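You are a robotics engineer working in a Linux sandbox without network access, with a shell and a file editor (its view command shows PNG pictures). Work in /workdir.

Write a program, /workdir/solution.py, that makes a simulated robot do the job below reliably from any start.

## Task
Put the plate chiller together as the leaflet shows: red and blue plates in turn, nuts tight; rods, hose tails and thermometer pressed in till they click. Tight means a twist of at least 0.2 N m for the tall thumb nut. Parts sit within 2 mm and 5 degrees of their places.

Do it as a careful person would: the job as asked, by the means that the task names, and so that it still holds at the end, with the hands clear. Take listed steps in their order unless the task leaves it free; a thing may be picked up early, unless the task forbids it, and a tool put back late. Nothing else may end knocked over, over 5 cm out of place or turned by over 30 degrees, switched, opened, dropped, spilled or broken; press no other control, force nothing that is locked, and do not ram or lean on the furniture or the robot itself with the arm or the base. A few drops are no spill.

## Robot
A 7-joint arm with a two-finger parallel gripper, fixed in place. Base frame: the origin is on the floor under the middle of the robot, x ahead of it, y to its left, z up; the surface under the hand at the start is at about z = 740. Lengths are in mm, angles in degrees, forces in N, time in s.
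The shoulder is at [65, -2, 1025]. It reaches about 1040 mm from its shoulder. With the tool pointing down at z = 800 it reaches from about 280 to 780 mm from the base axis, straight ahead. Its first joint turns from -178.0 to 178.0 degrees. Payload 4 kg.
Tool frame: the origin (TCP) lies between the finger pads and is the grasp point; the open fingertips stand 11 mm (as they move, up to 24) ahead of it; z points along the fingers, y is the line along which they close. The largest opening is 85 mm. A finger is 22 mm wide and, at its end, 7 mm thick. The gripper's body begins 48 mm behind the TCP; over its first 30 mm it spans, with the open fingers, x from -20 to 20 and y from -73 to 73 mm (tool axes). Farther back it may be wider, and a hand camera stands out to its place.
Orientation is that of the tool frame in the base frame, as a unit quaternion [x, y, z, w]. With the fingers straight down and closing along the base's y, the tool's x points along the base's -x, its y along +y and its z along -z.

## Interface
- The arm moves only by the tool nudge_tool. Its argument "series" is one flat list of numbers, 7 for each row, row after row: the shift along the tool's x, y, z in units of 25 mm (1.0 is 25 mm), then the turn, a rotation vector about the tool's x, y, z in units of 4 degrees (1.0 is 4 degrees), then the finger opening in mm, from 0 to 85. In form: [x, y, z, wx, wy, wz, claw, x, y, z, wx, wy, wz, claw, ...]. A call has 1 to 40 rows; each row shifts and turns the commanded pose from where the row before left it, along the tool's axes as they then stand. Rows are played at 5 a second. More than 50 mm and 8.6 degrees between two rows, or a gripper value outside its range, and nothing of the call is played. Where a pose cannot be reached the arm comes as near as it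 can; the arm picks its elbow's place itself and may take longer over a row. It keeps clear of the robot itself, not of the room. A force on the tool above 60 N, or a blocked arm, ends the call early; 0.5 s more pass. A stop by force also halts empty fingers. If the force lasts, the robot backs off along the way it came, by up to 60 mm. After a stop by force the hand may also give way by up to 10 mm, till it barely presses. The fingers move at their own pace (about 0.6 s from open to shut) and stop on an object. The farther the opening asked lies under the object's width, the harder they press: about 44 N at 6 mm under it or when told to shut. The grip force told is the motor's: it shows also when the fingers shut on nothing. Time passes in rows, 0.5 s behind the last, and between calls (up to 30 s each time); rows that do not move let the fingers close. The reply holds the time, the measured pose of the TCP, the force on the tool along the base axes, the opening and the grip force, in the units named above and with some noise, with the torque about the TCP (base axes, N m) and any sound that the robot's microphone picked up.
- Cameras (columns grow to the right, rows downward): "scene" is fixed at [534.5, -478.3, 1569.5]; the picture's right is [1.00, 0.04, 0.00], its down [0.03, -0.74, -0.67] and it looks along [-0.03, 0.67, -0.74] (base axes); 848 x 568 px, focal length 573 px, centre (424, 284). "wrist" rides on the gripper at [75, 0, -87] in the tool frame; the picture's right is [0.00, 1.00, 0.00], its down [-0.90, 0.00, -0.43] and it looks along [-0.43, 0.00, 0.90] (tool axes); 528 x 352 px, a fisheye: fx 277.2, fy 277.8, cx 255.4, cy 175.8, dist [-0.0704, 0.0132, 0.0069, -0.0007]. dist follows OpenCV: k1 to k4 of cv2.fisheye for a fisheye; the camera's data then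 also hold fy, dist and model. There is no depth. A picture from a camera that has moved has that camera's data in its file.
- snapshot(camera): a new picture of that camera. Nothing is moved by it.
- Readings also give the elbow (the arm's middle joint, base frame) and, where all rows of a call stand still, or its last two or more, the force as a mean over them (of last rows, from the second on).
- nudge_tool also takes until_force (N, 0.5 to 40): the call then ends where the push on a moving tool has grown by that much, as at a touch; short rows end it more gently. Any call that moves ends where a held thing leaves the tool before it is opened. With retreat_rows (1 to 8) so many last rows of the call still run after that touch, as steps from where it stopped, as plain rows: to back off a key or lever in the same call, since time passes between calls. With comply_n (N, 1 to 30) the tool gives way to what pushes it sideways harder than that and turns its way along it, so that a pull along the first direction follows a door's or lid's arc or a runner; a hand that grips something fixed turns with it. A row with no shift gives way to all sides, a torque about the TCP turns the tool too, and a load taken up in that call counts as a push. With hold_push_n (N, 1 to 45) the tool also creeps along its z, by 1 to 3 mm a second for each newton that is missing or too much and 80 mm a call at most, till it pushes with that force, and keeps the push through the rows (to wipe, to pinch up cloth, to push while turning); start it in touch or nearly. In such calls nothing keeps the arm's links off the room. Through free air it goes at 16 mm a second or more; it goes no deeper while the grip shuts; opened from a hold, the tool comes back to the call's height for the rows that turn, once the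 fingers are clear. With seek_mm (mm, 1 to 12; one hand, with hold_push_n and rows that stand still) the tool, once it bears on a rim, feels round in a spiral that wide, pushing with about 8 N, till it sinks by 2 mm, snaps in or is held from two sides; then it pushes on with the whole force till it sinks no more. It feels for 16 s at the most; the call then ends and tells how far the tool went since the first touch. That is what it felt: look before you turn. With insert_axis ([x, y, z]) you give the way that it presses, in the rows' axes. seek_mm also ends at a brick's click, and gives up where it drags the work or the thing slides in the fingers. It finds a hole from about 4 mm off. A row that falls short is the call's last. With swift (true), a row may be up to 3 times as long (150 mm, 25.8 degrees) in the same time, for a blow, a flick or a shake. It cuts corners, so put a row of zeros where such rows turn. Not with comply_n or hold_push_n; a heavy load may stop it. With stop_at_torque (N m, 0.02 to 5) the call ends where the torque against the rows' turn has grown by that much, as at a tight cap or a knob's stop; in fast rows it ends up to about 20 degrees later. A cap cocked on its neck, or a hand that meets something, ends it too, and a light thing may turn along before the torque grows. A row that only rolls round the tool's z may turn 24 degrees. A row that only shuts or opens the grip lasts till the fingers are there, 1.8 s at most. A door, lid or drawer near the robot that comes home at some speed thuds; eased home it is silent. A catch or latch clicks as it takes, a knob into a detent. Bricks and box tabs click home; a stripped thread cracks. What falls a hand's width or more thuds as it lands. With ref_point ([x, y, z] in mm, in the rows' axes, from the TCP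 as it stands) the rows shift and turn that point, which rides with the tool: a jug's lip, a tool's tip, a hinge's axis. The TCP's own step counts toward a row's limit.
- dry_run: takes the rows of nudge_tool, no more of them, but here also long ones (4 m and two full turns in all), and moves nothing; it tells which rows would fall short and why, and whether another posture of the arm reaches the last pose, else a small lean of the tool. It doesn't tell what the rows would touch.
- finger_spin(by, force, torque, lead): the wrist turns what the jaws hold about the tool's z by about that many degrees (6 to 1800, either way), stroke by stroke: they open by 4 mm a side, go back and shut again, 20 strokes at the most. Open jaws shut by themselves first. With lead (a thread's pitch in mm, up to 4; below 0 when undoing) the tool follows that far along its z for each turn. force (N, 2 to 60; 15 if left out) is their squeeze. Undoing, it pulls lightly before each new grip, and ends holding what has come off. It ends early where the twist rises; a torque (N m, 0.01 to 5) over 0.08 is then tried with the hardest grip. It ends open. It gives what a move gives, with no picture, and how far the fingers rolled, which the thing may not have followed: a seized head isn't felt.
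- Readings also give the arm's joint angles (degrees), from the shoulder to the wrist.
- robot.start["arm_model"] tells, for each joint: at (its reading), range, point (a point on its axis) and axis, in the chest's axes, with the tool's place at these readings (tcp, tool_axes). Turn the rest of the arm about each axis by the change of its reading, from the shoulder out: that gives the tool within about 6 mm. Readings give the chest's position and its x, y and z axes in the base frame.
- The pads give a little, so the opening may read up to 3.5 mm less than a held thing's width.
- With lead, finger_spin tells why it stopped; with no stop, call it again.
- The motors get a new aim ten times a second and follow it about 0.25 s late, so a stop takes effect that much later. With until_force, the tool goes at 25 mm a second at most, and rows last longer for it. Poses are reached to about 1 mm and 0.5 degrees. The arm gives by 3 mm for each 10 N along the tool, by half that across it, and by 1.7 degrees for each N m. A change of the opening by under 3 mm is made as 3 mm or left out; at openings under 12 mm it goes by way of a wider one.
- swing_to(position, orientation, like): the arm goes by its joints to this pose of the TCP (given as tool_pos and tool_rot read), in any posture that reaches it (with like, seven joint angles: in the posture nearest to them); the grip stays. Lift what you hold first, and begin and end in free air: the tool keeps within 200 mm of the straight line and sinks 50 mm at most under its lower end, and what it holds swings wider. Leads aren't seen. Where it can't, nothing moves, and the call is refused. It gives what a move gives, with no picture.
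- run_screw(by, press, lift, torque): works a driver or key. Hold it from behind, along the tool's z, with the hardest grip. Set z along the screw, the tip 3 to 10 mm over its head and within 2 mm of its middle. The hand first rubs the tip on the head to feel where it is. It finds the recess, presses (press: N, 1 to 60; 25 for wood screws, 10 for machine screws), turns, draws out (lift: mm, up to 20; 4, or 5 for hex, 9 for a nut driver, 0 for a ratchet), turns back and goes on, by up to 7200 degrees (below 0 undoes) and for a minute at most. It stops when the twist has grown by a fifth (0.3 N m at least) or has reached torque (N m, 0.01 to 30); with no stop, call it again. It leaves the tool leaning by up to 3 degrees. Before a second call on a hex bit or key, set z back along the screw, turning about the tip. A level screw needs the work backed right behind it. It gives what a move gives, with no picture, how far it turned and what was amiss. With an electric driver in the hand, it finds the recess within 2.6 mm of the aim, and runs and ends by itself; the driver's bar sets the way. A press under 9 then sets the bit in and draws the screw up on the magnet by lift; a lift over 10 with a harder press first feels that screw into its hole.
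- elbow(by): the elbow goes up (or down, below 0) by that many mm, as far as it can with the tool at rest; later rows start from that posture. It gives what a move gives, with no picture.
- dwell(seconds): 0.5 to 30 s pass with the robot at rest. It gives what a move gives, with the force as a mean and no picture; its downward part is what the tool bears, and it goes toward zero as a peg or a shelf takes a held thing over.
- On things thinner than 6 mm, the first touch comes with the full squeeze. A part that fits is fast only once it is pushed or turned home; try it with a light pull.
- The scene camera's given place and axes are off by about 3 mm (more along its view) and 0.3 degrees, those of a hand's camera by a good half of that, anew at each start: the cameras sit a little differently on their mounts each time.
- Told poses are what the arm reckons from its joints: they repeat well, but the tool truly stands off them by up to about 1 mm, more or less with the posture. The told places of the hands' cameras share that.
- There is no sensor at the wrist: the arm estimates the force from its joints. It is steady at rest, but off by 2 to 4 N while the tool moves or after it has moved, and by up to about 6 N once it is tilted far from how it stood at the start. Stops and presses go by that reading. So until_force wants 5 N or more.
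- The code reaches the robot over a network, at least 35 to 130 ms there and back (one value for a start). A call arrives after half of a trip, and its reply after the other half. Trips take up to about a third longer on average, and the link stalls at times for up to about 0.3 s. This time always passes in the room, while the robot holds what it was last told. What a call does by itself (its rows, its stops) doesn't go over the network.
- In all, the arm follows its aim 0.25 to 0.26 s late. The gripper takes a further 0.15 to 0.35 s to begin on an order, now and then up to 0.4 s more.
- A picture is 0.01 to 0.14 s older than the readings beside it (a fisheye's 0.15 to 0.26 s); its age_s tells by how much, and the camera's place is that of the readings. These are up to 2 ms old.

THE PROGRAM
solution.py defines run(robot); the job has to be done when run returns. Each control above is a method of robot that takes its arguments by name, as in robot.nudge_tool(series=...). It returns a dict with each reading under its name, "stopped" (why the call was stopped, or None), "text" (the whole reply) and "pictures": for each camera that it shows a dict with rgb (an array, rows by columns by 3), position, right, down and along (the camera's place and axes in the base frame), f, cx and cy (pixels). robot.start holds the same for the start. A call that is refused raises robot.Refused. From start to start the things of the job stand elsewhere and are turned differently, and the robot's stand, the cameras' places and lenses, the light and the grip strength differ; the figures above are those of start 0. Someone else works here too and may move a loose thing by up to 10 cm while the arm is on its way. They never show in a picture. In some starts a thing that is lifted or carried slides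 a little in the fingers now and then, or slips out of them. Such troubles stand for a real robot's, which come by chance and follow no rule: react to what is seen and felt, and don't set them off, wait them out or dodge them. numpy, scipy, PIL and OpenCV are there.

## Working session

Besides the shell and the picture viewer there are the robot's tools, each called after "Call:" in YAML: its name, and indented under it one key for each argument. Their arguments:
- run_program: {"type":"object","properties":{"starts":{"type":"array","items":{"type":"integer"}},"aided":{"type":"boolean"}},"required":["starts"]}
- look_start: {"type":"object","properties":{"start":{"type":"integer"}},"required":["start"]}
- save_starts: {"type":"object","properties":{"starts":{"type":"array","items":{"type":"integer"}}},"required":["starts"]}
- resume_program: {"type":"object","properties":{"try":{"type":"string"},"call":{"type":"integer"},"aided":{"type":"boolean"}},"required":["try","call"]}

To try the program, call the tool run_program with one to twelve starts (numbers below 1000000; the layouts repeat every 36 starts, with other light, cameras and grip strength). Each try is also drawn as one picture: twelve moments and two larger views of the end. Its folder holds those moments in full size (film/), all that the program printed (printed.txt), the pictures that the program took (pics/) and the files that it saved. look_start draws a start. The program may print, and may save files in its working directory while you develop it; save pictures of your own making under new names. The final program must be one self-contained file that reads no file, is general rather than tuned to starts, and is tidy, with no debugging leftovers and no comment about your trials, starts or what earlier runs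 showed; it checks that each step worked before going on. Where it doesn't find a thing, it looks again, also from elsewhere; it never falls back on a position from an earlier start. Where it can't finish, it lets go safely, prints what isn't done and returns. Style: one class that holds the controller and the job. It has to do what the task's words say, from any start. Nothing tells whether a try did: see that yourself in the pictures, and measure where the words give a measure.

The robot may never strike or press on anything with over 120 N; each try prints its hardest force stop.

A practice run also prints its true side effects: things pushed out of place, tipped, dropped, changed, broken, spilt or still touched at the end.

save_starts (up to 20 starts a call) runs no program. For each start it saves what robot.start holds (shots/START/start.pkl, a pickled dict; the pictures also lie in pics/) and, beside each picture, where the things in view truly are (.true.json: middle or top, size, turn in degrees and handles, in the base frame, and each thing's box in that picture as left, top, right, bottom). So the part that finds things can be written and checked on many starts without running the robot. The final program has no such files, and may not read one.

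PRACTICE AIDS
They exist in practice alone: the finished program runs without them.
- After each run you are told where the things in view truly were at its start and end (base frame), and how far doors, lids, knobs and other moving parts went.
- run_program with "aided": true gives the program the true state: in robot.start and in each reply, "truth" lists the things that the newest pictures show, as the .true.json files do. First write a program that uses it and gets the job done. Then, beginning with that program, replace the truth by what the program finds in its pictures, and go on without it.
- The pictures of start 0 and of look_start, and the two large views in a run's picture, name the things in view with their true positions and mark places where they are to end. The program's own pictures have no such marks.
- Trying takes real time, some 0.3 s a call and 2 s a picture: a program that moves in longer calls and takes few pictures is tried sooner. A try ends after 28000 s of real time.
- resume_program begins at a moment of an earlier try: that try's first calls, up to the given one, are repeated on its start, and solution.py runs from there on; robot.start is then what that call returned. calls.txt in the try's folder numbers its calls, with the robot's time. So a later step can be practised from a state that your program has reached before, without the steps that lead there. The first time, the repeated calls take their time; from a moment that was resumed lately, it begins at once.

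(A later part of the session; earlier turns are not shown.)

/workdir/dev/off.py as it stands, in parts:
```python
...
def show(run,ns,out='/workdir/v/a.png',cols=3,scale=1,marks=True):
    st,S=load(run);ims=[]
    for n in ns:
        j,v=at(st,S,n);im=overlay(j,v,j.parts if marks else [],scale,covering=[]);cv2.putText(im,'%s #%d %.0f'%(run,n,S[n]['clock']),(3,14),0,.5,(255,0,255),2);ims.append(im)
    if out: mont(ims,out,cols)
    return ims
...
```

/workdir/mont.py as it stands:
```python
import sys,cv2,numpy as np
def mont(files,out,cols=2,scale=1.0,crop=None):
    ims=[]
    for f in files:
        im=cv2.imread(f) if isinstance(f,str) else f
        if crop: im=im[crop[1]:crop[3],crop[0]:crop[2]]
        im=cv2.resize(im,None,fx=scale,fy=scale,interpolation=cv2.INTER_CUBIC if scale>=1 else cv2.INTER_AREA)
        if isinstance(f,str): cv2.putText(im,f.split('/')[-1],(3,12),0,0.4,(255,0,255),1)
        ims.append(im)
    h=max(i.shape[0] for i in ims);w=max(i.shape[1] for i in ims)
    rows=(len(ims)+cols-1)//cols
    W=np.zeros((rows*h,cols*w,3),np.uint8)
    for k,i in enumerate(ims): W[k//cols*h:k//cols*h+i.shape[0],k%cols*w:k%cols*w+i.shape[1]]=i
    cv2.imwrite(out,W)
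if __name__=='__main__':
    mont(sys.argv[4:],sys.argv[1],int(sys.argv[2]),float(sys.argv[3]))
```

Call:
run_program:
  starts: [100,101,102,103,104,105,106,107,108,109,110,111]

```text
start 100: the program ran to its end; ended at 1847 s after 899 calls; force stops 0; side effects: none; picture: runs/019_start100/film.png
truly, at the start (base frame, mm): chiller base middle [510.0, 432.0, 782.0], turned -30.0 degrees; red gasket plate middle [81.0, 571.0, 756.0], turned -42.0 degrees; red gasket plate middle [138.0, 635.0, 756.0], turned -42.0 degrees; red gasket plate middle [196.0, 699.0, 756.0], turned -42.0 degrees; red gasket plate middle [253.0, 764.0, 756.0], turned -42.0 degrees; blue gasket plate middle [590.0, 71.0, 756.0], turned -37.0 degrees; blue gasket plate middle [643.0, 140.0, 756.0], turned -37.0 degrees; blue gasket plate middle [695.0, 208.0, 756.0], turned -37.0 degrees; black pressure plate middle [294.0, 394.0, 754.0], turned -46.0 degrees; brass guide rod middle [410.0, 323.0, 791.0], turned -45.0 degrees; brass guide rod middle [503.0, 229.0, 791.0], turned -45.0 degrees; tall thumb nut middle [377.0, 641.0, 753.0], turned -178.0 degrees; tall thumb nut middle [153.0, 438.0, 753.0], turned 23.0 degrees; tall thumb nut middle [809.0, 378.0, 753.0], turned -37.0 degrees; tall thumb nut middle [414.0, 552.0, 753.0], turned 132.0 degrees; red hose tail middle [459.0, 104.0, 749.0], turned 51.0 degrees
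truly, at the end (base frame, mm): chiller base middle [510.0, 432.0, 782.0], turned -30.0 degrees; red gasket plate middle [510.0, 432.0, 782.0], turned 150.0 degrees; red gasket plate middle [511.0, 432.0, 774.0], turned 150.0 degrees; red gasket plate middle [510.0, 431.0, 757.0], turned 150.0 degrees; red gasket plate middle [510.0, 431.0, 765.0], turned -30.0 degrees; blue gasket plate middle [510.0, 432.0, 786.0], turned -30.0 degrees; blue gasket plate middle [510.0, 432.0, 778.0], turned -30.0 degrees; blue gasket plate middle [510.0, 432.0, 761.0], turned -30.0 degrees; blue gasket plate middle [510.0, 432.0, 770.0], turned -30.0 degrees; black pressure plate middle [511.0, 432.0, 803.0], turned 150.0 degrees; brass guide rod middle [437.0, 474.0, 782.0], turned -20.0 degrees; tall thumb nut middle [527.0, 373.0, 818.0], turned 160.0 degrees; tall thumb nut middle [569.0, 446.0, 818.0], turned 23.0 degrees; tall thumb nut middle [493.0, 490.0, 818.0], turned 122.0 degrees; tall thumb nut middle [451.0, 417.0, 818.0], turned 142.0 degrees; red hose tail middle [448.0, 451.0, 825.0], turned -36.0 degrees
Trying again: the red gasket plate was let fall.
Trying again: the fingers met something beside the red gasket plate.
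Trying again: the thumb nut was let fall.
Trying again: the thumb nut is not where it was.
Trying again: the thumb nut is not where it was.
Trying again: the blue hose tail was let fall.
Trying again: the hand met something on its way.
The plate chiller is put together.

start 101: the program ran to its end; ended at 1259 s after 684 calls; force stops 0; side effects: none; picture: runs/019_start101/film.png
truly, at the start (base frame, mm): chiller base middle [281.0, -440.0, 782.0], turned -130.0 degrees; red gasket plate middle [458.0, -127.0, 756.0], turned -119.0 degrees; red gasket plate middle [533.0, -170.0, 756.0], turned -119.0 degrees; red gasket plate middle [608.0, -212.0, 756.0], turned -119.0 degrees; red gasket plate middle [683.0, -254.0, 756.0], turned -119.0 degrees; blue gasket plate middle [-89.0, -525.0, 756.0], turned -135.0 degrees; blue gasket plate middle [-28.0, -586.0, 756.0], turned -135.0 degrees; blue gasket plate middle [32.0, -647.0, 756.0], turned -135.0 degrees; blue gasket plate middle [93.0, -708.0, 756.0], turned -135.0 degrees; black pressure plate middle [239.0, -230.0, 754.0], turned -141.0 degrees; brass guide rod middle [134.0, -384.0, 791.0], turned -135.0 degrees; brass guide rod middle [40.0, -477.0, 791.0], turned -135.0 degrees; tall thumb nut middle [347.0, -533.0, 753.0], turned 18.0 degrees; tall thumb nut middle [401.0, -338.0, 753.0], turned -160.0 degrees; tall thumb nut middle [143.0, -517.0, 753.0], turned -64.0 degrees; tall thumb nut middle [36.0, -334.0, 753.0], turned -140.0 degrees
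truly, at the end (base frame, mm): chiller base middle [281.0, -440.0, 782.0], turned -130.0 degrees; red gasket plate middle [280.0, -440.0, 782.0], turned 50.0 degrees; red gasket plate middle [280.0, -441.0, 774.0], turned 50.0 degrees; red gasket plate middle [280.0, -441.0, 765.0], turned 50.0 degrees; red gasket plate middle [281.0, -441.0, 757.0], turned 50.0 degrees; blue gasket plate middle [281.0, -441.0, 778.0], turned -130.0 degrees; blue gasket plate middle [281.0, -441.0, 770.0], turned -130.0 degrees; blue gasket plate middle [281.0, -440.0, 761.0], turned -130.0 degrees; black pressure plate middle [281.0, -442.0, 803.0], turned -130.0 degrees; brass guide rod middle [227.0, -504.0, 782.0], turned -140.0 degrees; brass guide rod middle [335.0, -376.0, 782.0], turned -100.0 degrees; tall thumb nut middle [341.0, -433.0, 818.0], turned 38.0 degrees; tall thumb nut middle [277.0, -379.0, 818.0], turned -177.0 degrees; tall thumb nut middle [220.0, -447.0, 818.0], turned -37.0 degrees; tall thumb nut middle [285.0, -501.0, 818.0], turned -84.0 degrees; red hose tail middle [311.0, -383.0, 825.0], turned 93.0 degrees
Trying again: the thumb nut was let fall.
Trying again: the blue hose tail was let fall.
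Trying again: the red hose tail was let fall.
Trying again: the red hose tail is not where it was.
The plate chiller is put together.

start 102: the program ran to its end; ended at 623 s after 346 calls; force stops 0; side effects: ch red0 is still touched; ch red3 is still touched; picture: runs/019_start102/film.png
truly, at the start (base frame, mm): chiller base middle [474.0, 460.0, 782.0], turned -45.0 degrees; red gasket plate middle [151.0, 598.0, 756.0], turned -40.0 degrees; red gasket plate middle [206.0, 664.0, 756.0], turned -40.0 degrees; red gasket plate middle [262.0, 729.0, 756.0], turned -40.0 degrees; red gasket plate middle [318.0, 795.0, 756.0], turned -40.0 degrees; blue gasket plate middle [593.0, 44.0, 756.0], turned -34.0 degrees; blue gasket plate middle [642.0, 115.0, 756.0], turned -34.0 degrees; blue gasket plate middle [690.0, 186.0, 756.0], turned -34.0 degrees; blue gasket plate middle [739.0, 257.0, 756.0], turned -34.0 degrees; black pressure plate middle [289.0, 417.0, 754.0], turned -42.0 degrees; brass guide rod middle [410.0, 323.0, 791.0], turned -45.0 degrees; brass guide rod middle [503.0, 229.0, 791.0], turned -45.0 degrees; tall thumb nut middle [586.0, 352.0, 753.0], turned -12.0 degrees; tall thumb nut middle [434.0, 626.0, 753.0], turned -11.0 degrees; tall thumb nut middle [304.0, 540.0, 753.0], turned 143.0 degrees; tall thumb nut middle [572.0, 505.0, 753.0], turned 15.0 degrees
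truly, at the end (base frame, mm): chiller base middle [473.0, 459.0, 782.0], turned -44.0 degrees; red gasket plate middle [362.0, 558.0, 796.0], turned -49.0 degrees; red gasket plate middle [411.0, 554.0, 778.0], turned -48.0 degrees; blue gasket plate middle [596.0, 47.0, 756.0], turned -34.0 degrees; blue gasket plate middle [644.0, 118.0, 756.0], turned -34.0 degrees; blue gasket plate middle [472.0, 459.0, 770.0], turned 136.0 degrees; blue gasket plate middle [473.0, 459.0, 761.0], turned 136.0 degrees; black pressure plate middle [289.0, 417.0, 754.0], turned -42.0 degrees; tall thumb nut middle [434.0, 626.0, 753.0], turned -11.0 degrees; tall thumb nut middle [304.0, 540.0, 753.0], turned 143.0 degrees; tall thumb nut middle [572.0, 505.0, 753.0], turned 15.0 degrees; red hose tail middle [189.0, 369.0, 749.0], turned -168.0 degrees; blue hose tail middle [404.0, 198.0, 749.0], turned -45.0 degrees; blue hose tail middle [320.0, 271.0, 749.0], turned -41.0 degrees; dial thermometer middle [494.0, 304.0, 751.0], turned 46.0 degrees; drying rails middle [230.0, 692.0, 747.0], turned -40.0 degrees
Trying again: the guide rod was let fall.
Trying again: the red gasket plate was let fall.
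Trying again: the gasket plate does not go down the rods.
Trying again: the gasket plate does not go down the rods.
Trying again: the gasket plate does not go down the rods.
Trying again: the gasket plate does not go down the rods.
Trying again: the gasket plate does not go down the rods.
GIVEN UP plate the gasket plate does not go down the rods
Stopped: the hand did not get where it was sent. Not done: gasket plates, pressure plate, thumb nuts, hose tails, thermometer
Trying again: the hand did not get where it was sent.
Trying again: the hand did not get where it was sent.
The hand could not be cleared: the hand did not get where it was sent.

start 103: the program ran to its end; ended at 1488 s after 786 calls; force stops 0; side effects: none; picture: runs/019_start103/film.png
truly, at the start (base frame, mm): chiller base middle [536.0, 318.0, 782.0], turned 121.0 degrees; red gasket plate middle [211.0, 443.0, 756.0], turned -24.0 degrees; red gasket plate middle [246.0, 522.0, 756.0], turned -24.0 degrees; red gasket plate middle [281.0, 600.0, 756.0], turned -24.0 degrees; red gasket plate middle [316.0, 679.0, 756.0], turned -24.0 degrees; blue gasket plate middle [695.0, -90.0, 756.0], turned -36.0 degrees; blue gasket plate middle [745.0, -20.0, 756.0], turned -36.0 degrees; blue gasket plate middle [795.0, 50.0, 756.0], turned -36.0 degrees; blue gasket plate middle [845.0, 119.0, 756.0], turned -36.0 degrees; black pressure plate middle [310.0, 215.0, 754.0], turned -44.0 degrees; brass guide rod middle [445.0, 146.0, 791.0], turned -45.0 degrees; brass guide rod middle [539.0, 53.0, 791.0], turned -45.0 degrees; tall thumb nut middle [337.0, 325.0, 753.0], turned 21.0 degrees; tall thumb nut middle [447.0, 504.0, 753.0], turned -73.0 degrees; tall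 thumb nut middle [614.0, 152.0, 753.0], turned -99.0 degrees; tall thumb nut middle [737.0, 243.0, 753.0], turned 56.0 degrees
truly, at the end (base frame, mm): chiller base middle [536.0, 318.0, 782.0], turned 121.0 degrees; red gasket plate middle [536.0, 319.0, 782.0], turned -59.0 degrees; red gasket plate middle [537.0, 318.0, 774.0], turned -59.0 degrees; red gasket plate middle [536.0, 319.0, 757.0], turned -59.0 degrees; red gasket plate middle [536.0, 319.0, 765.0], turned -59.0 degrees; blue gasket plate middle [536.0, 319.0, 786.0], turned 121.0 degrees; blue gasket plate middle [535.0, 319.0, 761.0], turned 121.0 degrees; blue gasket plate middle [535.0, 318.0, 770.0], turned 121.0 degrees; blue gasket plate middle [536.0, 319.0, 778.0], turned 121.0 degrees; black pressure plate middle [535.0, 319.0, 803.0], turned 121.0 degrees; brass guide rod middle [493.0, 390.0, 782.0], turned 1.0 degrees; tall thumb nut middle [549.0, 378.0, 818.0], turned -53.0 degrees; tall thumb nut middle [477.0, 334.0, 818.0], turned -94.0 degrees; tall thumb nut middle [594.0, 302.0, 818.0], turned -66.0 degrees; tall thumb nut middle [522.0, 259.0, 818.0], turned 84.0 degrees; red hose tail middle [581.0, 272.0, 825.0], turned -15.0 degrees
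Trying again: the blue gasket plate was let fall.
Trying again: the blue gasket plate is not where it was.
Trying again: the pressure plate was let fall.
Trying again: the thumb nut was let fall.
Trying again: the thumb nut was let fall.
The plate chiller is put together.

start 104: the program ran to its end; ended at 1650 s after 958 calls; force stops 1, the hardest at 60 N; side effects: none; picture: runs/019_start104/film.png
truly, at the start (base frame, mm): chiller base middle [567.0, 233.0, 782.0], turned 41.0 degrees; red gasket plate middle [149.0, 374.0, 756.0], turned -43.0 degrees; red gasket plate middle [208.0, 437.0, 756.0], turned -43.0 degrees; red gasket plate middle [267.0, 499.0, 756.0], turned -43.0 degrees; red gasket plate middle [326.0, 562.0, 756.0], turned -43.0 degrees; blue gasket plate middle [635.0, -115.0, 756.0], turned -47.0 degrees; blue gasket plate middle [698.0, -56.0, 756.0], turned -47.0 degrees; blue gasket plate middle [761.0, 3.0, 756.0], turned -47.0 degrees; blue gasket plate middle [824.0, 62.0, 756.0], turned -47.0 degrees; black pressure plate middle [340.0, 185.0, 754.0], turned -42.0 degrees; brass guide rod middle [474.0, 120.0, 791.0], turned -44.0 degrees; brass guide rod middle [569.0, 28.0, 791.0], turned -44.0 degrees; tall thumb nut middle [415.0, 391.0, 753.0], turned -95.0 degrees; tall thumb nut middle [366.0, 303.0, 753.0], turned -147.0 degrees; tall thumb nut middle [833.0, 160.0, 753.0], turned 32.0 degrees; tall thumb nut middle [467.0, 419.0, 753.0], turned -157.0 degrees
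truly, at the end (base frame, mm): chiller base middle [567.0, 234.0, 782.0], turned 41.0 degrees; red gasket plate middle [567.0, 233.0, 782.0], turned -139.0 degrees; red gasket plate middle [567.0, 233.0, 774.0], turned -139.0 degrees; red gasket plate middle [567.0, 233.0, 765.0], turned -139.0 degrees; red gasket plate middle [567.0, 233.0, 757.0], turned -139.0 degrees; blue gasket plate middle [568.0, 234.0, 786.0], turned 41.0 degrees; blue gasket plate middle [567.0, 234.0, 778.0], turned 41.0 degrees; blue gasket plate middle [567.0, 234.0, 761.0], turned 41.0 degrees; blue gasket plate middle [568.0, 234.0, 770.0], turned 40.0 degrees; black pressure plate middle [567.0, 235.0, 803.0], turned 41.0 degrees; brass guide rod middle [503.0, 179.0, 782.0], turned -29.0 degrees; brass guide rod middle [631.0, 288.0, 782.0], turned -20.0 degrees; tall thumb nut middle [573.0, 294.0, 818.0], turned -135.0 degrees; tall thumb nut middle [561.0, 173.0, 818.0], turned 175.0 degrees; tall thumb nut middle [628.0, 230.0, 818.0], turned 107.0 degrees; tall thumb nut middle [506.0, 237.0, 818.0], turned -127.0 degrees
Trying again: the pressure plate is not where it was.
Trying again: the thumb nut was let fall.
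Trying again: the red hose tail is not where it was.
Trying again: the red hose tail was let fall.
Trying again: no hose tail could be taken.
Trying again: no hose tail could be taken.
Trying again: no hose tail could be taken.
The plate chiller is put together.

start 105: the program ran to its end; ended at 1379 s after 728 calls; force stops 0; side effects: none; picture: runs/019_start105/film.png
truly, at the start (base frame, mm): chiller base middle [515.0, -55.0, 782.0], turned -91.0 degrees; red gasket plate middle [367.0, 285.0, 756.0], turned -81.0 degrees; red gasket plate middle [452.0, 298.0, 756.0], turned -81.0 degrees; red gasket plate middle [537.0, 310.0, 756.0], turned -81.0 degrees; red gasket plate middle [622.0, 323.0, 756.0], turned -81.0 degrees; blue gasket plate middle [412.0, -389.0, 756.0], turned -88.0 degrees; blue gasket plate middle [498.0, -386.0, 756.0], turned -88.0 degrees; blue gasket plate middle [584.0, -384.0, 756.0], turned -88.0 degrees; blue gasket plate middle [670.0, -381.0, 756.0], turned -88.0 degrees; black pressure plate middle [322.0, 23.0, 754.0], turned -88.0 degrees; brass guide rod middle [356.0, -123.0, 791.0], turned -91.0 degrees; brass guide rod middle [354.0, -255.0, 791.0], turned -91.0 degrees; tall thumb nut middle [546.0, 117.0, 753.0], turned -150.0 degrees; tall thumb nut middle [620.0, -245.0, 753.0], turned -175.0 degrees; tall thumb nut middle [485.0, 80.0, 753.0], turned 139.0 degrees; tall thumb nut middle [640.0, -63.0, 753.0], turned -102.0 degrees
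truly, at the end (base frame, mm): chiller base middle [515.0, -55.0, 782.0], turned -91.0 degrees; red gasket plate middle [516.0, -56.0, 782.0], turned 90.0 degrees; red gasket plate middle [515.0, -56.0, 774.0], turned 90.0 degrees; red gasket plate middle [515.0, -55.0, 765.0], turned 89.0 degrees; red gasket plate middle [514.0, -55.0, 757.0], turned 89.0 degrees; blue gasket plate middle [515.0, -55.0, 786.0], turned -90.0 degrees; blue gasket plate middle [516.0, -55.0, 778.0], turned -91.0 degrees; blue gasket plate middle [515.0, -55.0, 770.0], turned -91.0 degrees; blue gasket plate middle [516.0, -56.0, 761.0], turned -90.0 degrees; black pressure plate middle [516.0, -56.0, 803.0], turned 89.0 degrees; brass guide rod middle [514.0, -139.0, 782.0], turned -90.0 degrees; brass guide rod middle [516.0, 29.0, 782.0], turned -41.0 degrees; tall thumb nut middle [557.0, -99.0, 818.0], turned -91.0 degrees; tall thumb nut middle [558.0, -11.0, 818.0], turned 89.0 degrees; tall thumb nut middle [474.0, -11.0, 818.0], turned 88.0 degrees; tall thumb nut middle [473.0, -99.0, 818.0], turned -153.0 degrees
Trying again: the thumb nut is not where it was.
Trying again: the thumb nut was let fall.
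Trying again: a thumb nut is not to be seen.
The plate chiller is put together.

start 106: the program ran to its end; ended at 1274 s after 708 calls; force stops 0; side effects: none; picture: runs/019_start106/film.png
truly, at the start (base frame, mm): chiller base middle [479.0, 338.0, 782.0], turned -46.0 degrees; red gasket plate middle [119.0, 462.0, 756.0], turned -46.0 degrees; red gasket plate middle [180.0, 523.0, 756.0], turned -46.0 degrees; red gasket plate middle [242.0, 583.0, 756.0], turned -46.0 degrees; red gasket plate middle [303.0, 643.0, 756.0], turned -46.0 degrees; blue gasket plate middle [671.0, 13.0, 756.0], turned -39.0 degrees; blue gasket plate middle [725.0, 80.0, 756.0], turned -39.0 degrees; blue gasket plate middle [778.0, 147.0, 756.0], turned -39.0 degrees; blue gasket plate middle [832.0, 214.0, 756.0], turned -39.0 degrees; black pressure plate middle [327.0, 298.0, 754.0], turned -44.0 degrees; brass guide rod middle [446.0, 216.0, 791.0], turned -45.0 degrees; brass guide rod middle [539.0, 123.0, 791.0], turned -45.0 degrees; tall thumb nut middle [381.0, 750.0, 753.0], turned -28.0 degrees; tall thumb nut middle [437.0, 523.0, 753.0], turned 138.0 degrees; tall thumb nut middle [593.0, 238.0, 753.0], turned -114.0 degrees; tall thumb nut middle [358.0, 481.0, 753.0], turned 103.0 degrees
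truly, at the end (base frame, mm): chiller base middle [479.0, 338.0, 782.0], turned -46.0 degrees; red gasket plate middle [480.0, 338.0, 782.0], turned 134.0 degrees; red gasket plate middle [480.0, 338.0, 774.0], turned 134.0 degrees; red gasket plate middle [480.0, 338.0, 765.0], turned 134.0 degrees; red gasket plate middle [480.0, 337.0, 757.0], turned 134.0 degrees; blue gasket plate middle [479.0, 338.0, 786.0], turned -46.0 degrees; blue gasket plate middle [480.0, 339.0, 778.0], turned -46.0 degrees; blue gasket plate middle [480.0, 339.0, 761.0], turned -46.0 degrees; blue gasket plate middle [480.0, 338.0, 770.0], turned -46.0 degrees; black pressure plate middle [479.0, 339.0, 803.0], turned 134.0 degrees; brass guide rod middle [538.0, 278.0, 782.0], turned 28.0 degrees; brass guide rod middle [421.0, 399.0, 782.0], turned -16.0 degrees; tall thumb nut middle [479.0, 399.0, 818.0], turned -81.0 degrees; tall thumb nut middle [480.0, 277.0, 818.0], turned 96.0 degrees; tall thumb nut middle [418.0, 341.0, 818.0], turned -43.0 degrees; tall thumb nut middle [540.0, 335.0, 818.0], turned 103.0 degrees
Trying again: the guide rod was let fall.
Trying again: the blue gasket plate was let fall.
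Trying again: the thumb nut was let fall.
The plate chiller is put together.

start 107: the program ran to its end; ended at 1284 s after 679 calls; force stops 0; side effects: none; picture: runs/019_start107/film.png
truly, at the start (base frame, mm): chiller base middle [509.0, 283.0, 782.0], turned -45.0 degrees; red gasket plate middle [192.0, 407.0, 756.0], turned -25.0 degrees; red gasket plate middle [228.0, 485.0, 756.0], turned -25.0 degrees; red gasket plate middle [265.0, 563.0, 756.0], turned -25.0 degrees; red gasket plate middle [301.0, 641.0, 756.0], turned -25.0 degrees; blue gasket plate middle [616.0, -135.0, 756.0], turned -42.0 degrees; blue gasket plate middle [673.0, -71.0, 756.0], turned -42.0 degrees; blue gasket plate middle [730.0, -7.0, 756.0], turned -42.0 degrees; blue gasket plate middle [787.0, 58.0, 756.0], turned -42.0 degrees; black pressure plate middle [336.0, 238.0, 754.0], turned 131.0 degrees; brass guide rod middle [451.0, 95.0, 791.0], turned -44.0 degrees; brass guide rod middle [545.0, 3.0, 791.0], turned -44.0 degrees; tall thumb nut middle [464.0, 446.0, 753.0], turned 139.0 degrees; tall thumb nut middle [283.0, 154.0, 753.0], turned -42.0 degrees; tall thumb nut middle [720.0, 181.0, 753.0], turned 85.0 degrees; tall thumb nut middle [523.0, 127.0, 753.0], turned -136.0 degrees
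truly, at the end (base frame, mm): chiller base middle [509.0, 283.0, 782.0], turned -45.0 degrees; red gasket plate middle [510.0, 283.0, 782.0], turned 135.0 degrees; red gasket plate middle [510.0, 282.0, 774.0], turned 135.0 degrees; red gasket plate middle [509.0, 283.0, 765.0], turned 135.0 degrees; red gasket plate middle [509.0, 283.0, 757.0], turned 135.0 degrees; blue gasket plate middle [509.0, 283.0, 786.0], turned -45.0 degrees; blue gasket plate middle [510.0, 283.0, 778.0], turned -45.0 degrees; blue gasket plate middle [510.0, 283.0, 770.0], turned -45.0 degrees; blue gasket plate middle [509.0, 282.0, 761.0], turned -45.0 degrees; black pressure plate middle [511.0, 283.0, 803.0], turned -45.0 degrees; brass guide rod middle [569.0, 224.0, 782.0], turned -35.0 degrees; tall thumb nut middle [448.0, 284.0, 818.0], turned 155.0 degrees; tall thumb nut middle [508.0, 344.0, 818.0], turned 166.0 degrees; tall thumb nut middle [511.0, 222.0, 818.0], turned 101.0 degrees; tall thumb nut middle [570.0, 282.0, 818.0], turned -87.0 degrees; red hose tail middle [455.0, 318.0, 825.0], turned 171.0 degrees
Trying again: the pressure plate was let fall.
Trying again: the thumb nut was let fall.
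Trying again: the blue hose tail was let fall.
The plate chiller is put together.

start 108: the program ran to its end; ended at 617 s after 318 calls; force stops 0; side effects: none; picture: runs/019_start108/film.png
truly, at the start (base frame, mm): chiller base middle [504.0, 304.0, 782.0], turned -47.0 degrees; red gasket plate middle [126.0, 368.0, 756.0], turned -51.0 degrees; red gasket plate middle [193.0, 421.0, 756.0], turned -51.0 degrees; red gasket plate middle [260.0, 475.0, 756.0], turned -51.0 degrees; red gasket plate middle [327.0, 529.0, 756.0], turned -51.0 degrees; blue gasket plate middle [599.0, -123.0, 756.0], turned -46.0 degrees; blue gasket plate middle [661.0, -63.0, 756.0], turned -46.0 degrees; blue gasket plate middle [723.0, -4.0, 756.0], turned -46.0 degrees; blue gasket plate middle [786.0, 55.0, 756.0], turned -46.0 degrees; black pressure plate middle [339.0, 243.0, 754.0], turned -56.0 degrees; brass guide rod middle [467.0, 151.0, 791.0], turned -44.0 degrees; brass guide rod middle [562.0, 60.0, 791.0], turned -44.0 degrees; tall thumb nut middle [407.0, 596.0, 753.0], turned 97.0 degrees; tall thumb nut middle [469.0, 490.0, 753.0], turned 19.0 degrees; tall thumb nut middle [461.0, -15.0, 753.0], turned 174.0 degrees; tall thumb nut middle [805.0, 205.0, 753.0], turned 76.0 degrees
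truly, at the end (base frame, mm): chiller base middle [504.0, 304.0, 782.0], turned -47.0 degrees; red gasket plate middle [125.0, 367.0, 756.0], turned -51.0 degrees; red gasket plate middle [192.0, 421.0, 756.0], turned -51.0 degrees; red gasket plate middle [460.0, 438.0, 750.0], turned 177.0 degrees; red gasket plate middle [504.0, 304.0, 757.0], turned 133.0 degrees; blue gasket plate middle [599.0, -123.0, 756.0], turned -46.0 degrees; blue gasket plate middle [661.0, -63.0, 756.0], turned -46.0 degrees; blue gasket plate middle [723.0, -4.0, 756.0], turned -46.0 degrees; blue gasket plate middle [505.0, 303.0, 761.0], turned -47.0 degrees; black pressure plate middle [339.0, 243.0, 754.0], turned -56.0 degrees; brass guide rod middle [561.0, 242.0, 782.0], turned -37.0 degrees; brass guide rod middle [447.0, 365.0, 782.0], turned 2.0 degrees; tall thumb nut middle [407.0, 596.0, 753.0], turned 97.0 degrees; tall thumb nut middle [468.0, 489.0, 753.0], turned 19.0 degrees; tall thumb nut middle [461.0, -15.0, 753.0], turned 174.0 degrees; tall thumb nut middle [805.0, 205.0, 753.0], turned 76.0 degrees
Trying again: the red gasket plate slipped out of the fingers.
Trying again: the fingers met something beside the red gasket plate.
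Trying again: the fingers met something beside the red gasket plate.
Trying again: the fingers missed the red gasket plate.
Trying again: the red gasket plate slipped out of the fingers.
Trying again: a red gasket plate is not to be seen.
GIVEN UP plate a red gasket plate is not to be seen
Stopped: a red gasket plate is not to be seen. Not done: gasket plates, pressure plate, thumb nuts, hose tails, thermometer

start 109: the program ran to its end; ended at 1065 s after 671 calls; force stops 0; side effects: none; picture: runs/019_start109/film.png
truly, at the start (base frame, mm): chiller base middle [403.0, 389.0, 782.0], turned -45.0 degrees; red gasket plate middle [104.0, 547.0, 756.0], turned -46.0 degrees; red gasket plate middle [166.0, 607.0, 756.0], turned -46.0 degrees; red gasket plate middle [227.0, 667.0, 756.0], turned -46.0 degrees; red gasket plate middle [289.0, 727.0, 756.0], turned -46.0 degrees; blue gasket plate middle [533.0, 44.0, 756.0], turned -64.0 degrees; blue gasket plate middle [610.0, 81.0, 756.0], turned -64.0 degrees; blue gasket plate middle [688.0, 119.0, 756.0], turned -64.0 degrees; blue gasket plate middle [765.0, 156.0, 756.0], turned -64.0 degrees; black pressure plate middle [228.0, 375.0, 754.0], turned -43.0 degrees; brass guide rod middle [342.0, 235.0, 791.0], turned -45.0 degrees; brass guide rod middle [436.0, 142.0, 791.0], turned -45.0 degrees; tall thumb nut middle [431.0, 526.0, 753.0], turned -163.0 degrees; tall thumb nut middle [599.0, 390.0, 753.0], turned -119.0 degrees; tall thumb nut middle [473.0, 189.0, 753.0], turned 60.0 degrees; tall thumb nut middle [515.0, 401.0, 753.0], turned 131.0 degrees
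truly, at the end (base frame, mm): chiller base middle [403.0, 389.0, 782.0], turned -45.0 degrees; red gasket plate middle [403.0, 389.0, 782.0], turned -45.0 degrees; red gasket plate middle [403.0, 390.0, 774.0], turned -45.0 degrees; red gasket plate middle [403.0, 389.0, 757.0], turned -45.0 degrees; red gasket plate middle [402.0, 389.0, 765.0], turned -45.0 degrees; blue gasket plate middle [404.0, 389.0, 786.0], turned 135.0 degrees; blue gasket plate middle [403.0, 390.0, 778.0], turned 135.0 degrees; blue gasket plate middle [403.0, 389.0, 770.0], turned 135.0 degrees; blue gasket plate middle [404.0, 389.0, 761.0], turned 135.0 degrees; black pressure plate middle [404.0, 388.0, 803.0], turned -45.0 degrees; brass guide rod middle [463.0, 330.0, 782.0], turned -54.0 degrees; brass guide rod middle [344.0, 448.0, 782.0], turned -5.0 degrees; tall thumb nut middle [405.0, 328.0, 818.0], turned 166.0 degrees; tall thumb nut middle [402.0, 450.0, 818.0], turned 18.0 degrees; tall thumb nut middle [464.0, 388.0, 818.0], turned 98.0 degrees; tall thumb nut middle [342.0, 390.0, 818.0], turned -105.0 degrees
Trying again: the red gasket plate slipped out of the fingers.
Trying again: the blue gasket plate slipped out of the fingers.
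Trying again: the thumb nut was let fall.
Trying again: the hand did not get where it was sent.
Trying again: the hand did not get where it was sent.
Trying again: the hand did not get where it was sent.
Trying again: the hand did not get where it was sent.
Trying again: the hand did not get where it was sent.
Trying again: the blue hose tail was let fall.
GIVEN UP tail the hand did not get where it was sent
Stopped: the hand did not get where it was sent. Not done: hose tails, thermometer

start 110: the program ran to its end; ended at 1985 s after 992 calls; force stops 0; side effects: none; picture: runs/019_start110/film.png
truly, at the start (base frame, mm): chiller base middle [610.0, 90.0, 782.0], turned -90.0 degrees; red gasket plate middle [477.0, 443.0, 756.0], turned -95.0 degrees; red gasket plate middle [562.0, 436.0, 756.0], turned -95.0 degrees; red gasket plate middle [648.0, 428.0, 756.0], turned -95.0 degrees; red gasket plate middle [734.0, 421.0, 756.0], turned -95.0 degrees; blue gasket plate middle [500.0, -240.0, 756.0], turned -113.0 degrees; blue gasket plate middle [579.0, -273.0, 756.0], turned -113.0 degrees; blue gasket plate middle [659.0, -307.0, 756.0], turned -113.0 degrees; blue gasket plate middle [738.0, -340.0, 756.0], turned -113.0 degrees; black pressure plate middle [440.0, 185.0, 754.0], turned -90.0 degrees; brass guide rod middle [500.0, 28.0, 791.0], turned -92.0 degrees; brass guide rod middle [496.0, -104.0, 791.0], turned -92.0 degrees; tall thumb nut middle [386.0, 366.0, 753.0], turned 84.0 degrees; tall thumb nut middle [571.0, 224.0, 753.0], turned 124.0 degrees; tall thumb nut middle [374.0, 31.0, 753.0], turned 66.0 degrees; red hose tail middle [348.0, -28.0, 749.0], turned 142.0 degrees
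truly, at the end (base frame, mm): chiller base middle [610.0, 90.0, 782.0], turned -90.0 degrees; red gasket plate middle [610.0, 91.0, 782.0], turned -90.0 degrees; red gasket plate middle [610.0, 91.0, 774.0], turned -90.0 degrees; red gasket plate middle [610.0, 91.0, 757.0], turned -91.0 degrees; red gasket plate middle [610.0, 89.0, 765.0], turned -90.0 degrees; blue gasket plate middle [611.0, 91.0, 786.0], turned 90.0 degrees; blue gasket plate middle [609.0, 91.0, 778.0], turned 90.0 degrees; blue gasket plate middle [609.0, 91.0, 761.0], turned 90.0 degrees; blue gasket plate middle [610.0, 91.0, 770.0], turned 90.0 degrees; black pressure plate middle [611.0, 91.0, 803.0], turned -90.0 degrees; brass guide rod middle [610.0, 6.0, 782.0], turned -90.0 degrees; brass guide rod middle [610.0, 174.0, 782.0], turned -60.0 degrees; tall thumb nut middle [652.0, 46.0, 818.0], turned 53.0 degrees; tall thumb nut middle [568.0, 46.0, 818.0], turned 176.0 degrees; tall thumb nut middle [652.0, 134.0, 818.0], turned 42.0 degrees; tall thumb nut middle [568.0, 134.0, 818.0], turned -10.0 degrees
Trying again: the red gasket plate is not where it was.
Trying again: the red gasket plate is not where it was.
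Trying again: the thumb nut was let fall.
Trying again: the thumb nut was let fall.
Trying again: the blue hose tail is not where it was.
Trying again: the red hose tail is not where it was.
Trying again: the fingers missed the red hose tail.
Trying again: the red hose tail was let fall.
Trying again: the red hose tail is not where it was.
Trying again: the thermometer was let fall.
The plate chiller is put together.

start 111: the program ran to its end; ended at 2340 s after 1100 calls; force stops 0; side effects: none; picture: runs/019_start111/film.png
truly, at the start (base frame, mm): chiller base middle [556.0, 295.0, 782.0], turned -45.0 degrees; red gasket plate middle [184.0, 366.0, 756.0], turned -48.0 degrees; red gasket plate middle [248.0, 423.0, 756.0], turned -48.0 degrees; red gasket plate middle [312.0, 481.0, 756.0], turned -48.0 degrees; red gasket plate middle [376.0, 538.0, 756.0], turned -48.0 degrees; blue gasket plate middle [651.0, -94.0, 756.0], turned -44.0 degrees; blue gasket plate middle [711.0, -33.0, 756.0], turned -44.0 degrees; blue gasket plate middle [771.0, 28.0, 756.0], turned -44.0 degrees; blue gasket plate middle [832.0, 90.0, 756.0], turned -44.0 degrees; black pressure plate middle [409.0, 258.0, 754.0], turned -46.0 degrees; brass guide rod middle [516.0, 146.0, 791.0], turned -45.0 degrees; brass guide rod middle [610.0, 52.0, 791.0], turned -45.0 degrees; tall thumb nut middle [648.0, 374.0, 753.0], turned -39.0 degrees; tall thumb nut middle [444.0, 577.0, 753.0], turned -52.0 degrees; tall thumb nut middle [920.0, 6.0, 753.0], turned 58.0 degrees; tall thumb nut middle [711.0, 267.0, 753.0], turned -98.0 degrees
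truly, at the end (base frame, mm): chiller base middle [556.0, 295.0, 782.0], turned -45.0 degrees; red gasket plate middle [556.0, 295.0, 782.0], turned 135.0 degrees; red gasket plate middle [556.0, 295.0, 774.0], turned 135.0 degrees; red gasket plate middle [556.0, 295.0, 765.0], turned 135.0 degrees; red gasket plate middle [556.0, 295.0, 757.0], turned 135.0 degrees; blue gasket plate middle [557.0, 295.0, 786.0], turned -45.0 degrees; blue gasket plate middle [556.0, 294.0, 778.0], turned -45.0 degrees; blue gasket plate middle [556.0, 295.0, 761.0], turned -45.0 degrees; blue gasket plate middle [557.0, 295.0, 770.0], turned -45.0 degrees; black pressure plate middle [557.0, 295.0, 803.0], turned -45.0 degrees; brass guide rod middle [615.0, 235.0, 782.0], turned -50.0 degrees; brass guide rod middle [497.0, 354.0, 782.0], turned -5.0 degrees; tall thumb nut middle [557.0, 234.0, 818.0], turned 57.0 degrees; tall thumb nut middle [617.0, 293.0, 818.0], turned -45.0 degrees; tall thumb nut middle [554.0, 355.0, 818.0], turned 63.0 degrees; tall thumb nut middle [495.0, 296.0, 818.0], turned -118.0 degrees
Trying again: the thumb nut was let fall.
Trying again: the thumb nut slipped out of the fingers.
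Trying again: the thumb nut slipped out of the fingers.
Trying again: the red hose tail was let fall.
Trying again: the fingers missed the blue hose tail.
Trying again: the blue hose tail was let fall.
Trying again: the thermometer was let fall.
Trying again: the thermometer is not where it was.
Trying again: the thermometer is not where it was.
The plate chiller is put together.
```

```bash
cd /workdir; f(){ grep -v "travel:\|swing:\|twist" runs/019_start$1/log.txt | awk -v a=$2 -v b=$3 '$1+0>=a && $1+0<=b && $1 ~ /^[0-9]/' | cut -c1-${4:-200}; }; grep -n "DROP" runs/019_start102/log.txt; f 102 330 700 | head -90
```

```text
67: 129.7      DROP guide rod [502.2 227.4 838.1] y-45.6 t0.2 m0.46 row 13 of 14
200: 440.2      DROP red gasket plate [231.3 692.6 774. ] y139.1 t0.0 m0.73 row 11 of 15
 331.6     feel: short -0.9 at [341.4 817.7 772.3] e[ 1.8 -2.  -0.9] ()
 336.0     feel: short -0.9 at [280.1 747.2 775.3] e[ 0.7 -1.8  0.1] (10.0, 5.0)
 337.7    slide: red gasket plate [259.7 725.8 754. ] y139.4 t0.0 m0.73
 337.7    take red gasket plate [205.6 662.2 754. ] y139.4 t0.0 m0.73 lean 0 open 60 cost 7.5
 345.2     feel: short -1.0 at [205.1 660.2 788.9] e[-0.5 -2.  -1. ] ()
 346.4     confirm: #27 True red gasket plate [203.9 661.9 754. ] y139.1 t0.0 m0.72
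 348.6     feel: short -0.1 at [203.9 660.8 771.1] e[-0.  -1.1 -0.1] ()
 351.1     feel: short 0.9 at [204.1 661.  763.1] e[ 0.2 -0.9  0.9] ()
 354.1    take: open 55.6 F54 at [0.5 0.  8.6]
 358.9     sight_hold: #28 at [ 0.9 -0.7 13.3] m0.70 tilt 0.6
 358.9      confirm: #28 True base [472.8 459.  740. ] y134.9 t0.0 m0.61
 361.2    line_up: miss [  0.2  -0.6 -61.2]
 364.0    feel: short 0.7 at [473.9 459.5 785.3] e[-1.5 -2.4  0.7] (8.0,)
 368.0     confirm: #29 True base [473.1 459.1 740. ] y135.0 t0.0 m0.60
 368.0   check_seat: None d[-0.2  0.7 -1. ] red gasket plate [472.9 459.8 762.4] y134.5 t0.6 m0.77
 368.0  install: done cpu 42 wall 774
 368.0  install ('plate', 'blue')
 368.0    take blue gasket plate [690.1 185.6 754. ] y145.6 t0.0 m0.65 lean 0 open 60 cost 7.3
 380.7     feel: short 0.5 at [690.5 185.7 790.4] e[0.4 0.1 0.5] ()
 381.9     confirm: #30 True blue gasket plate [692.3 187.9 754. ] y145.7 t0.0 m0.75
 384.1     feel: short 0.2 at [692.1 188.  771.4] e[-0.2  0.1  0.2] ()
 386.4     feel: short 1.4 at [692.6 188.1 763.6] e[0.3 0.2 1.4] ()
 389.4    take: open 55.9 F54 at [-0.3  0.  10. ]
 397.2     sight_hold: #31 at [-0.4 -0.8 10.4] m0.61 tilt 0.4
 397.2      confirm: #31 True base [472.9 458.8 740. ] y135.0 t0.0 m0.63
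 399.5    line_up: miss [ -0.4   0.1 -56.2]
 402.0    feel: short -0.4 at [473.1 459.1 788.5] e[-0.8 -0.1 -0.4] (8.0,)
 406.1     confirm: #32 True base [472.8 459.  740. ] y135.1 t0.0 m0.60
 406.1   check_seat: None d[-0.2 -0.5 -0.9] blue gasket plate [472.6 458.5 766.7] y-44.9 t0.7 m0.72
 406.1  install: done cpu 43 wall 846
 406.1  install ('plate', 'red')
 406.1    slide red gasket plate [259.7 725.8 754. ] y139.4 t0.0 m0.73 by 42
 414.4     confirm: #33 True red gasket plate [259.6 724.9 754. ] y139.7 t0.0 m0.73
 419.5     feel: short 0.1 at [286.3 756.2 772.6] e[-0.   0.   0.1] ()
 422.1     feel: short -0.2 at [254.9 719.7 774.8] e[-0.2 -0.   0.3] (10.0, 5.0)
 423.8    slide: red gasket plate [232.2 692.9 754. ] y139.7 t0.0 m0.73
 423.8    take red gasket plate [232.2 692.9 754. ] y139.7 t0.0 m0.73 lean 0 open 60 cost 7.5
 431.5     feel: short -0.7 at [231.6 692.9 789.2] e[-0.6 -0.  -0.7] ()
 432.7     confirm: #34 True red gasket plate [231.5 692.5 754. ] y139.1 t0.0 m0.73
 434.9     feel: short 0.4 at [231.3 692.8 771.6] e[-0.2  0.3  0.4] ()
 437.2     feel: short -0.4 at [231.1 692.6 761.8] e[-0.4  0.1 -0.4] ()
 440.2    take: open 55.6 F54 at [-0.2 -0.   8.7]
 440.2      DROP red gasket plate [231.3 692.6 774. ] y139.1 t0.0 m0.73 row 11 of 15
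 446.1      !! travel the red gasket plate was let fall [472.1 459.6 852.6] [47.1 51.6 -2.1 61.8  2.  66.8 86. ]
 448.8   search red gasket plate [472.3 459.4 843.9] y135.2 t0.1 m0.73
 471.3    find_anywhere: red gasket plate [417.5 551.7 774.8] y-55.8 t48.8 m0.75 s0.58 | red gasket plate [371.4 605.1 805.9] y122.4 t83.0 m0.61 s0.20 views [35, 36] cpu 50
 506.0    find_anywhere: red gasket plate [417.7 551.3 775.3] y-55.7 t48.5 m0.75 s0.61 views [37, 38, 39] cpu 58
 506.0   search: #39 red gasket plate [417.7 551.3 775.9] y-55.7 t48.5 m0.75
 506.0    plan_turn: None red gasket plate [417.7 551.3 775.9] y-55.7 t48.5 m0.75
 506.0    take red gasket plate [150.3 597.7 754. ] y139.4 t0.0 m0.74 lean 0 open 60 cost 7.4
 523.4     feel: short -0.3 at [150.9 597.6 789.6] e[ 0.6 -0.1 -0.3] ()
 524.6     confirm: #40 True red gasket plate [147.8 594.8 754. ] y139.4 t0.0 m0.74
 526.9     feel: short 0.2 at [147.7 594.8 771.4] e[-0.1  0.   0.2] ()
 529.4     feel: short 1.5 at [148.  595.  763.7] e[0.2 0.2 1.5] ()
 532.4    take: open 55.6 F54 at [-0.1 -0.   9.7]
 537.2     sight_hold: #41 at [-0.5 -0.8 10. ] m0.69 tilt 0.4
 537.2      confirm: #41 True base [472.7 459.1 740. ] y135.1 t0.0 m0.46
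 539.5    line_up: miss [  0.7  -0.3 -51.6]
 541.2         > [472.9 460.7 821.6] F [-1.3, 0.7, 0.5] g 55.6 ['stopped in row 5: touch']
 541.2    feel: short 28.5 at [472.9 460.7 821.6] e[ 0.2  0.1 28.5] (8.0,)
 541.2    !! stack_plate the gasket plate does not go down the rods [472.9 460.7 821.6] [47.6 53.3 -0.6 64.3  0.1 61.9 87.1]
 545.5     sight_hold: #42 at [-0.5 -0.7 10. ] m0.68 tilt 0.4
 545.5      confirm: #42 True base [472.9 459.1 740. ] y135.0 t0.0 m0.67
 547.8    line_up: miss [  0.7   0.7 -50.2]
 549.5         > [473.  460.2 821.7] F [-1.7, 0.0, 1.5] g 55.6 ['stopped in row 5: touch']
 549.5    feel: short 28.6 at [473.  460.2 821.7] e[ 0.   0.8 28.6] (8.0,)
 549.5    !! stack_plate the gasket plate does not go down the rods [473.  460.2 821.7] [47.2 53.2 -1.6 64.5  1.3 61.7 86.5]
 553.9     sight_hold: #43 at [-0.3 -0.4  9.8] m0.68 tilt 0.3
 553.9      confirm: #43 True base [472.9 459.2 740. ] y135.0 t0.0 m0.66
 556.2    line_up: miss [ -0.2   0.3 -51. ]
 557.8         > [473.3 459.8 821.5] F [-1.3, -0.1, 2.7] g 55.6 ['stopped in row 5: touch']
 557.8    feel: short 28.4 at [473.3 459.8 821.5] e[ 0.6  0.  28.4] (8.0,)
 557.8    !! stack_plate the gasket plate does not go down the rods [473.3 459.8 821.5] [46.6 53.4 -2.7 64.1  2.2 62.1 86.2]
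 562.1     sight_hold: #44 at [-0.6 -0.6 10.2] m0.68 tilt 0.4
 562.1      confirm: #44 True base [472.8 458.9 740. ] y134.8 t0.0 m0.67
 564.4    line_up: miss [  0.9   0.2 -50.7]
 566.1         > [473.1 459.8 821.3] F [-2.3, 0.2, 1.5] g 55.6 ['stopped in row 5: touch']
 566.1    feel: short 28.2 at [473.1 459.8 821.3] e[ 0.9  0.  28.2] (8.0,)
 566.1    !! stack_plate the gasket plate does not go down the rods [473.1 459.8 821.3] [46.1 53.4 -3.7 64.2  2.8 62.1 85.3]
 570.4     sight_hold: #45 at [-0.4 -0.6 10. ] m0.67 tilt 0.4
 570.4      confirm: #45 True base [472.8 459.1 740. ] y134.9 t0.0 m0.65
 572.7    line_up: miss [  0.   -0.2 -51.1]
 574.4         > [472.8 460.3 821.2] F [-2.5, 0.4, 0.8] g 55.6 ['stopped in row 5: touch']
 574.4    feel: short 28.1 at [472.8 460.3 821.2] e[ 0.8  0.1 28.1] (8.0,)
 574.4    !! stack_plate the gasket plate does not go down the rods [472.8 460.3 821.2] [45.8 53.4 -4.5 64.3  3.9 61.9 84.6]
 578.6     sight_hold: #46 at [-0.6 -0.6 10.1] m0.69 tilt 0.4
 578.6      confirm: #46 True base [472.9 459.1 740. ] y135.0 t0.0 m0.65
 580.9    line_up: miss [  0.4   0.4 -51.3]
 582.7         > [473.1 459.9 821.3] F [-1.5, 0.7, 2.1] g 55.6 ['stopped in row 6: touch']
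 582.7    feel: short 28.2 at [473.1 459.9 821.3] e[ 1.3  0.1 28.2] (8.0,)
```

```bash
cd /workdir; f(){ grep -v "twist" runs/019_start$1/log.txt | awk -v a=$2 -v b=$3 '$1+0>=a && $1+0<=b && $1 ~ /^[0-9]/' | cut -c1-${4:-200}; }; f 102 583 700; cd dev; cat > /tmp/v.py <<'E'
import sys; sys.path.insert(0,'/workdir/dev')
from off import *
show('019_start102',[35,36,37,38,39,41],cols=3)
E
python3 /tmp/v.py
```

```text
 589.2    swing: [60.6 49.2 -1.4 54.1  0.9 76.2 73.3]
 592.4         > [369.  563.1 798.4] F [-1.0, 1.6, 2.7] g 55.3 ['stopped in row 1: the arm was blocked (hand on something outside)']
 592.4     !! move the hand did not get where it was sent [369.  563.1 798.4] [60.1 55.8 -2.5 63.7  2.7 56.7 71.6]
 598.5    swing: [60.8 46.3 -1.4 59.5  1.3 70.4 72.3]
 601.4         > [366.6 557.8 798.6] F [-1.7, 0.5, 1.0] g 54.7 ['stopped in row 1: the arm was blocked (hand on something outside)']
 601.4     !! move the hand did not get where it was sent [366.6 557.8 798.6] [60.6 53.3 -2.1 69.5  3.6 50.7 70.9]
 608.5    swing: [61.1 44.2 -1.6 63.7  2.6 65.8 71.5]
 612.4         > [365.9 556.9 797.6] F [-2.0, 2.5, 1.6] g 54.7 ['stopped in row 1: the arm was blocked (hand on something outside)']
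 612.4     !! move the hand did not get where it was sent [365.9 556.9 797.6] [60.8 52.  -2.4 73.3  5.1 46.  69.3]
 619.5    swing: [61.3 42.2 -2.  67.8  3.8 61.1 70.4]
 623.4         > [363.9 556.3 795.2] F [-1.2, 1.9, 0.2] g 53.6 ['stopped in row 1: the arm was blocked (hand on something outside)']
 623.4     !! move the hand did not get where it was sent [363.9 556.3 795.2] [61.9 51.  -0.8 76.5  4.5 42.  69.8]
 623.4  END cpu 62
```

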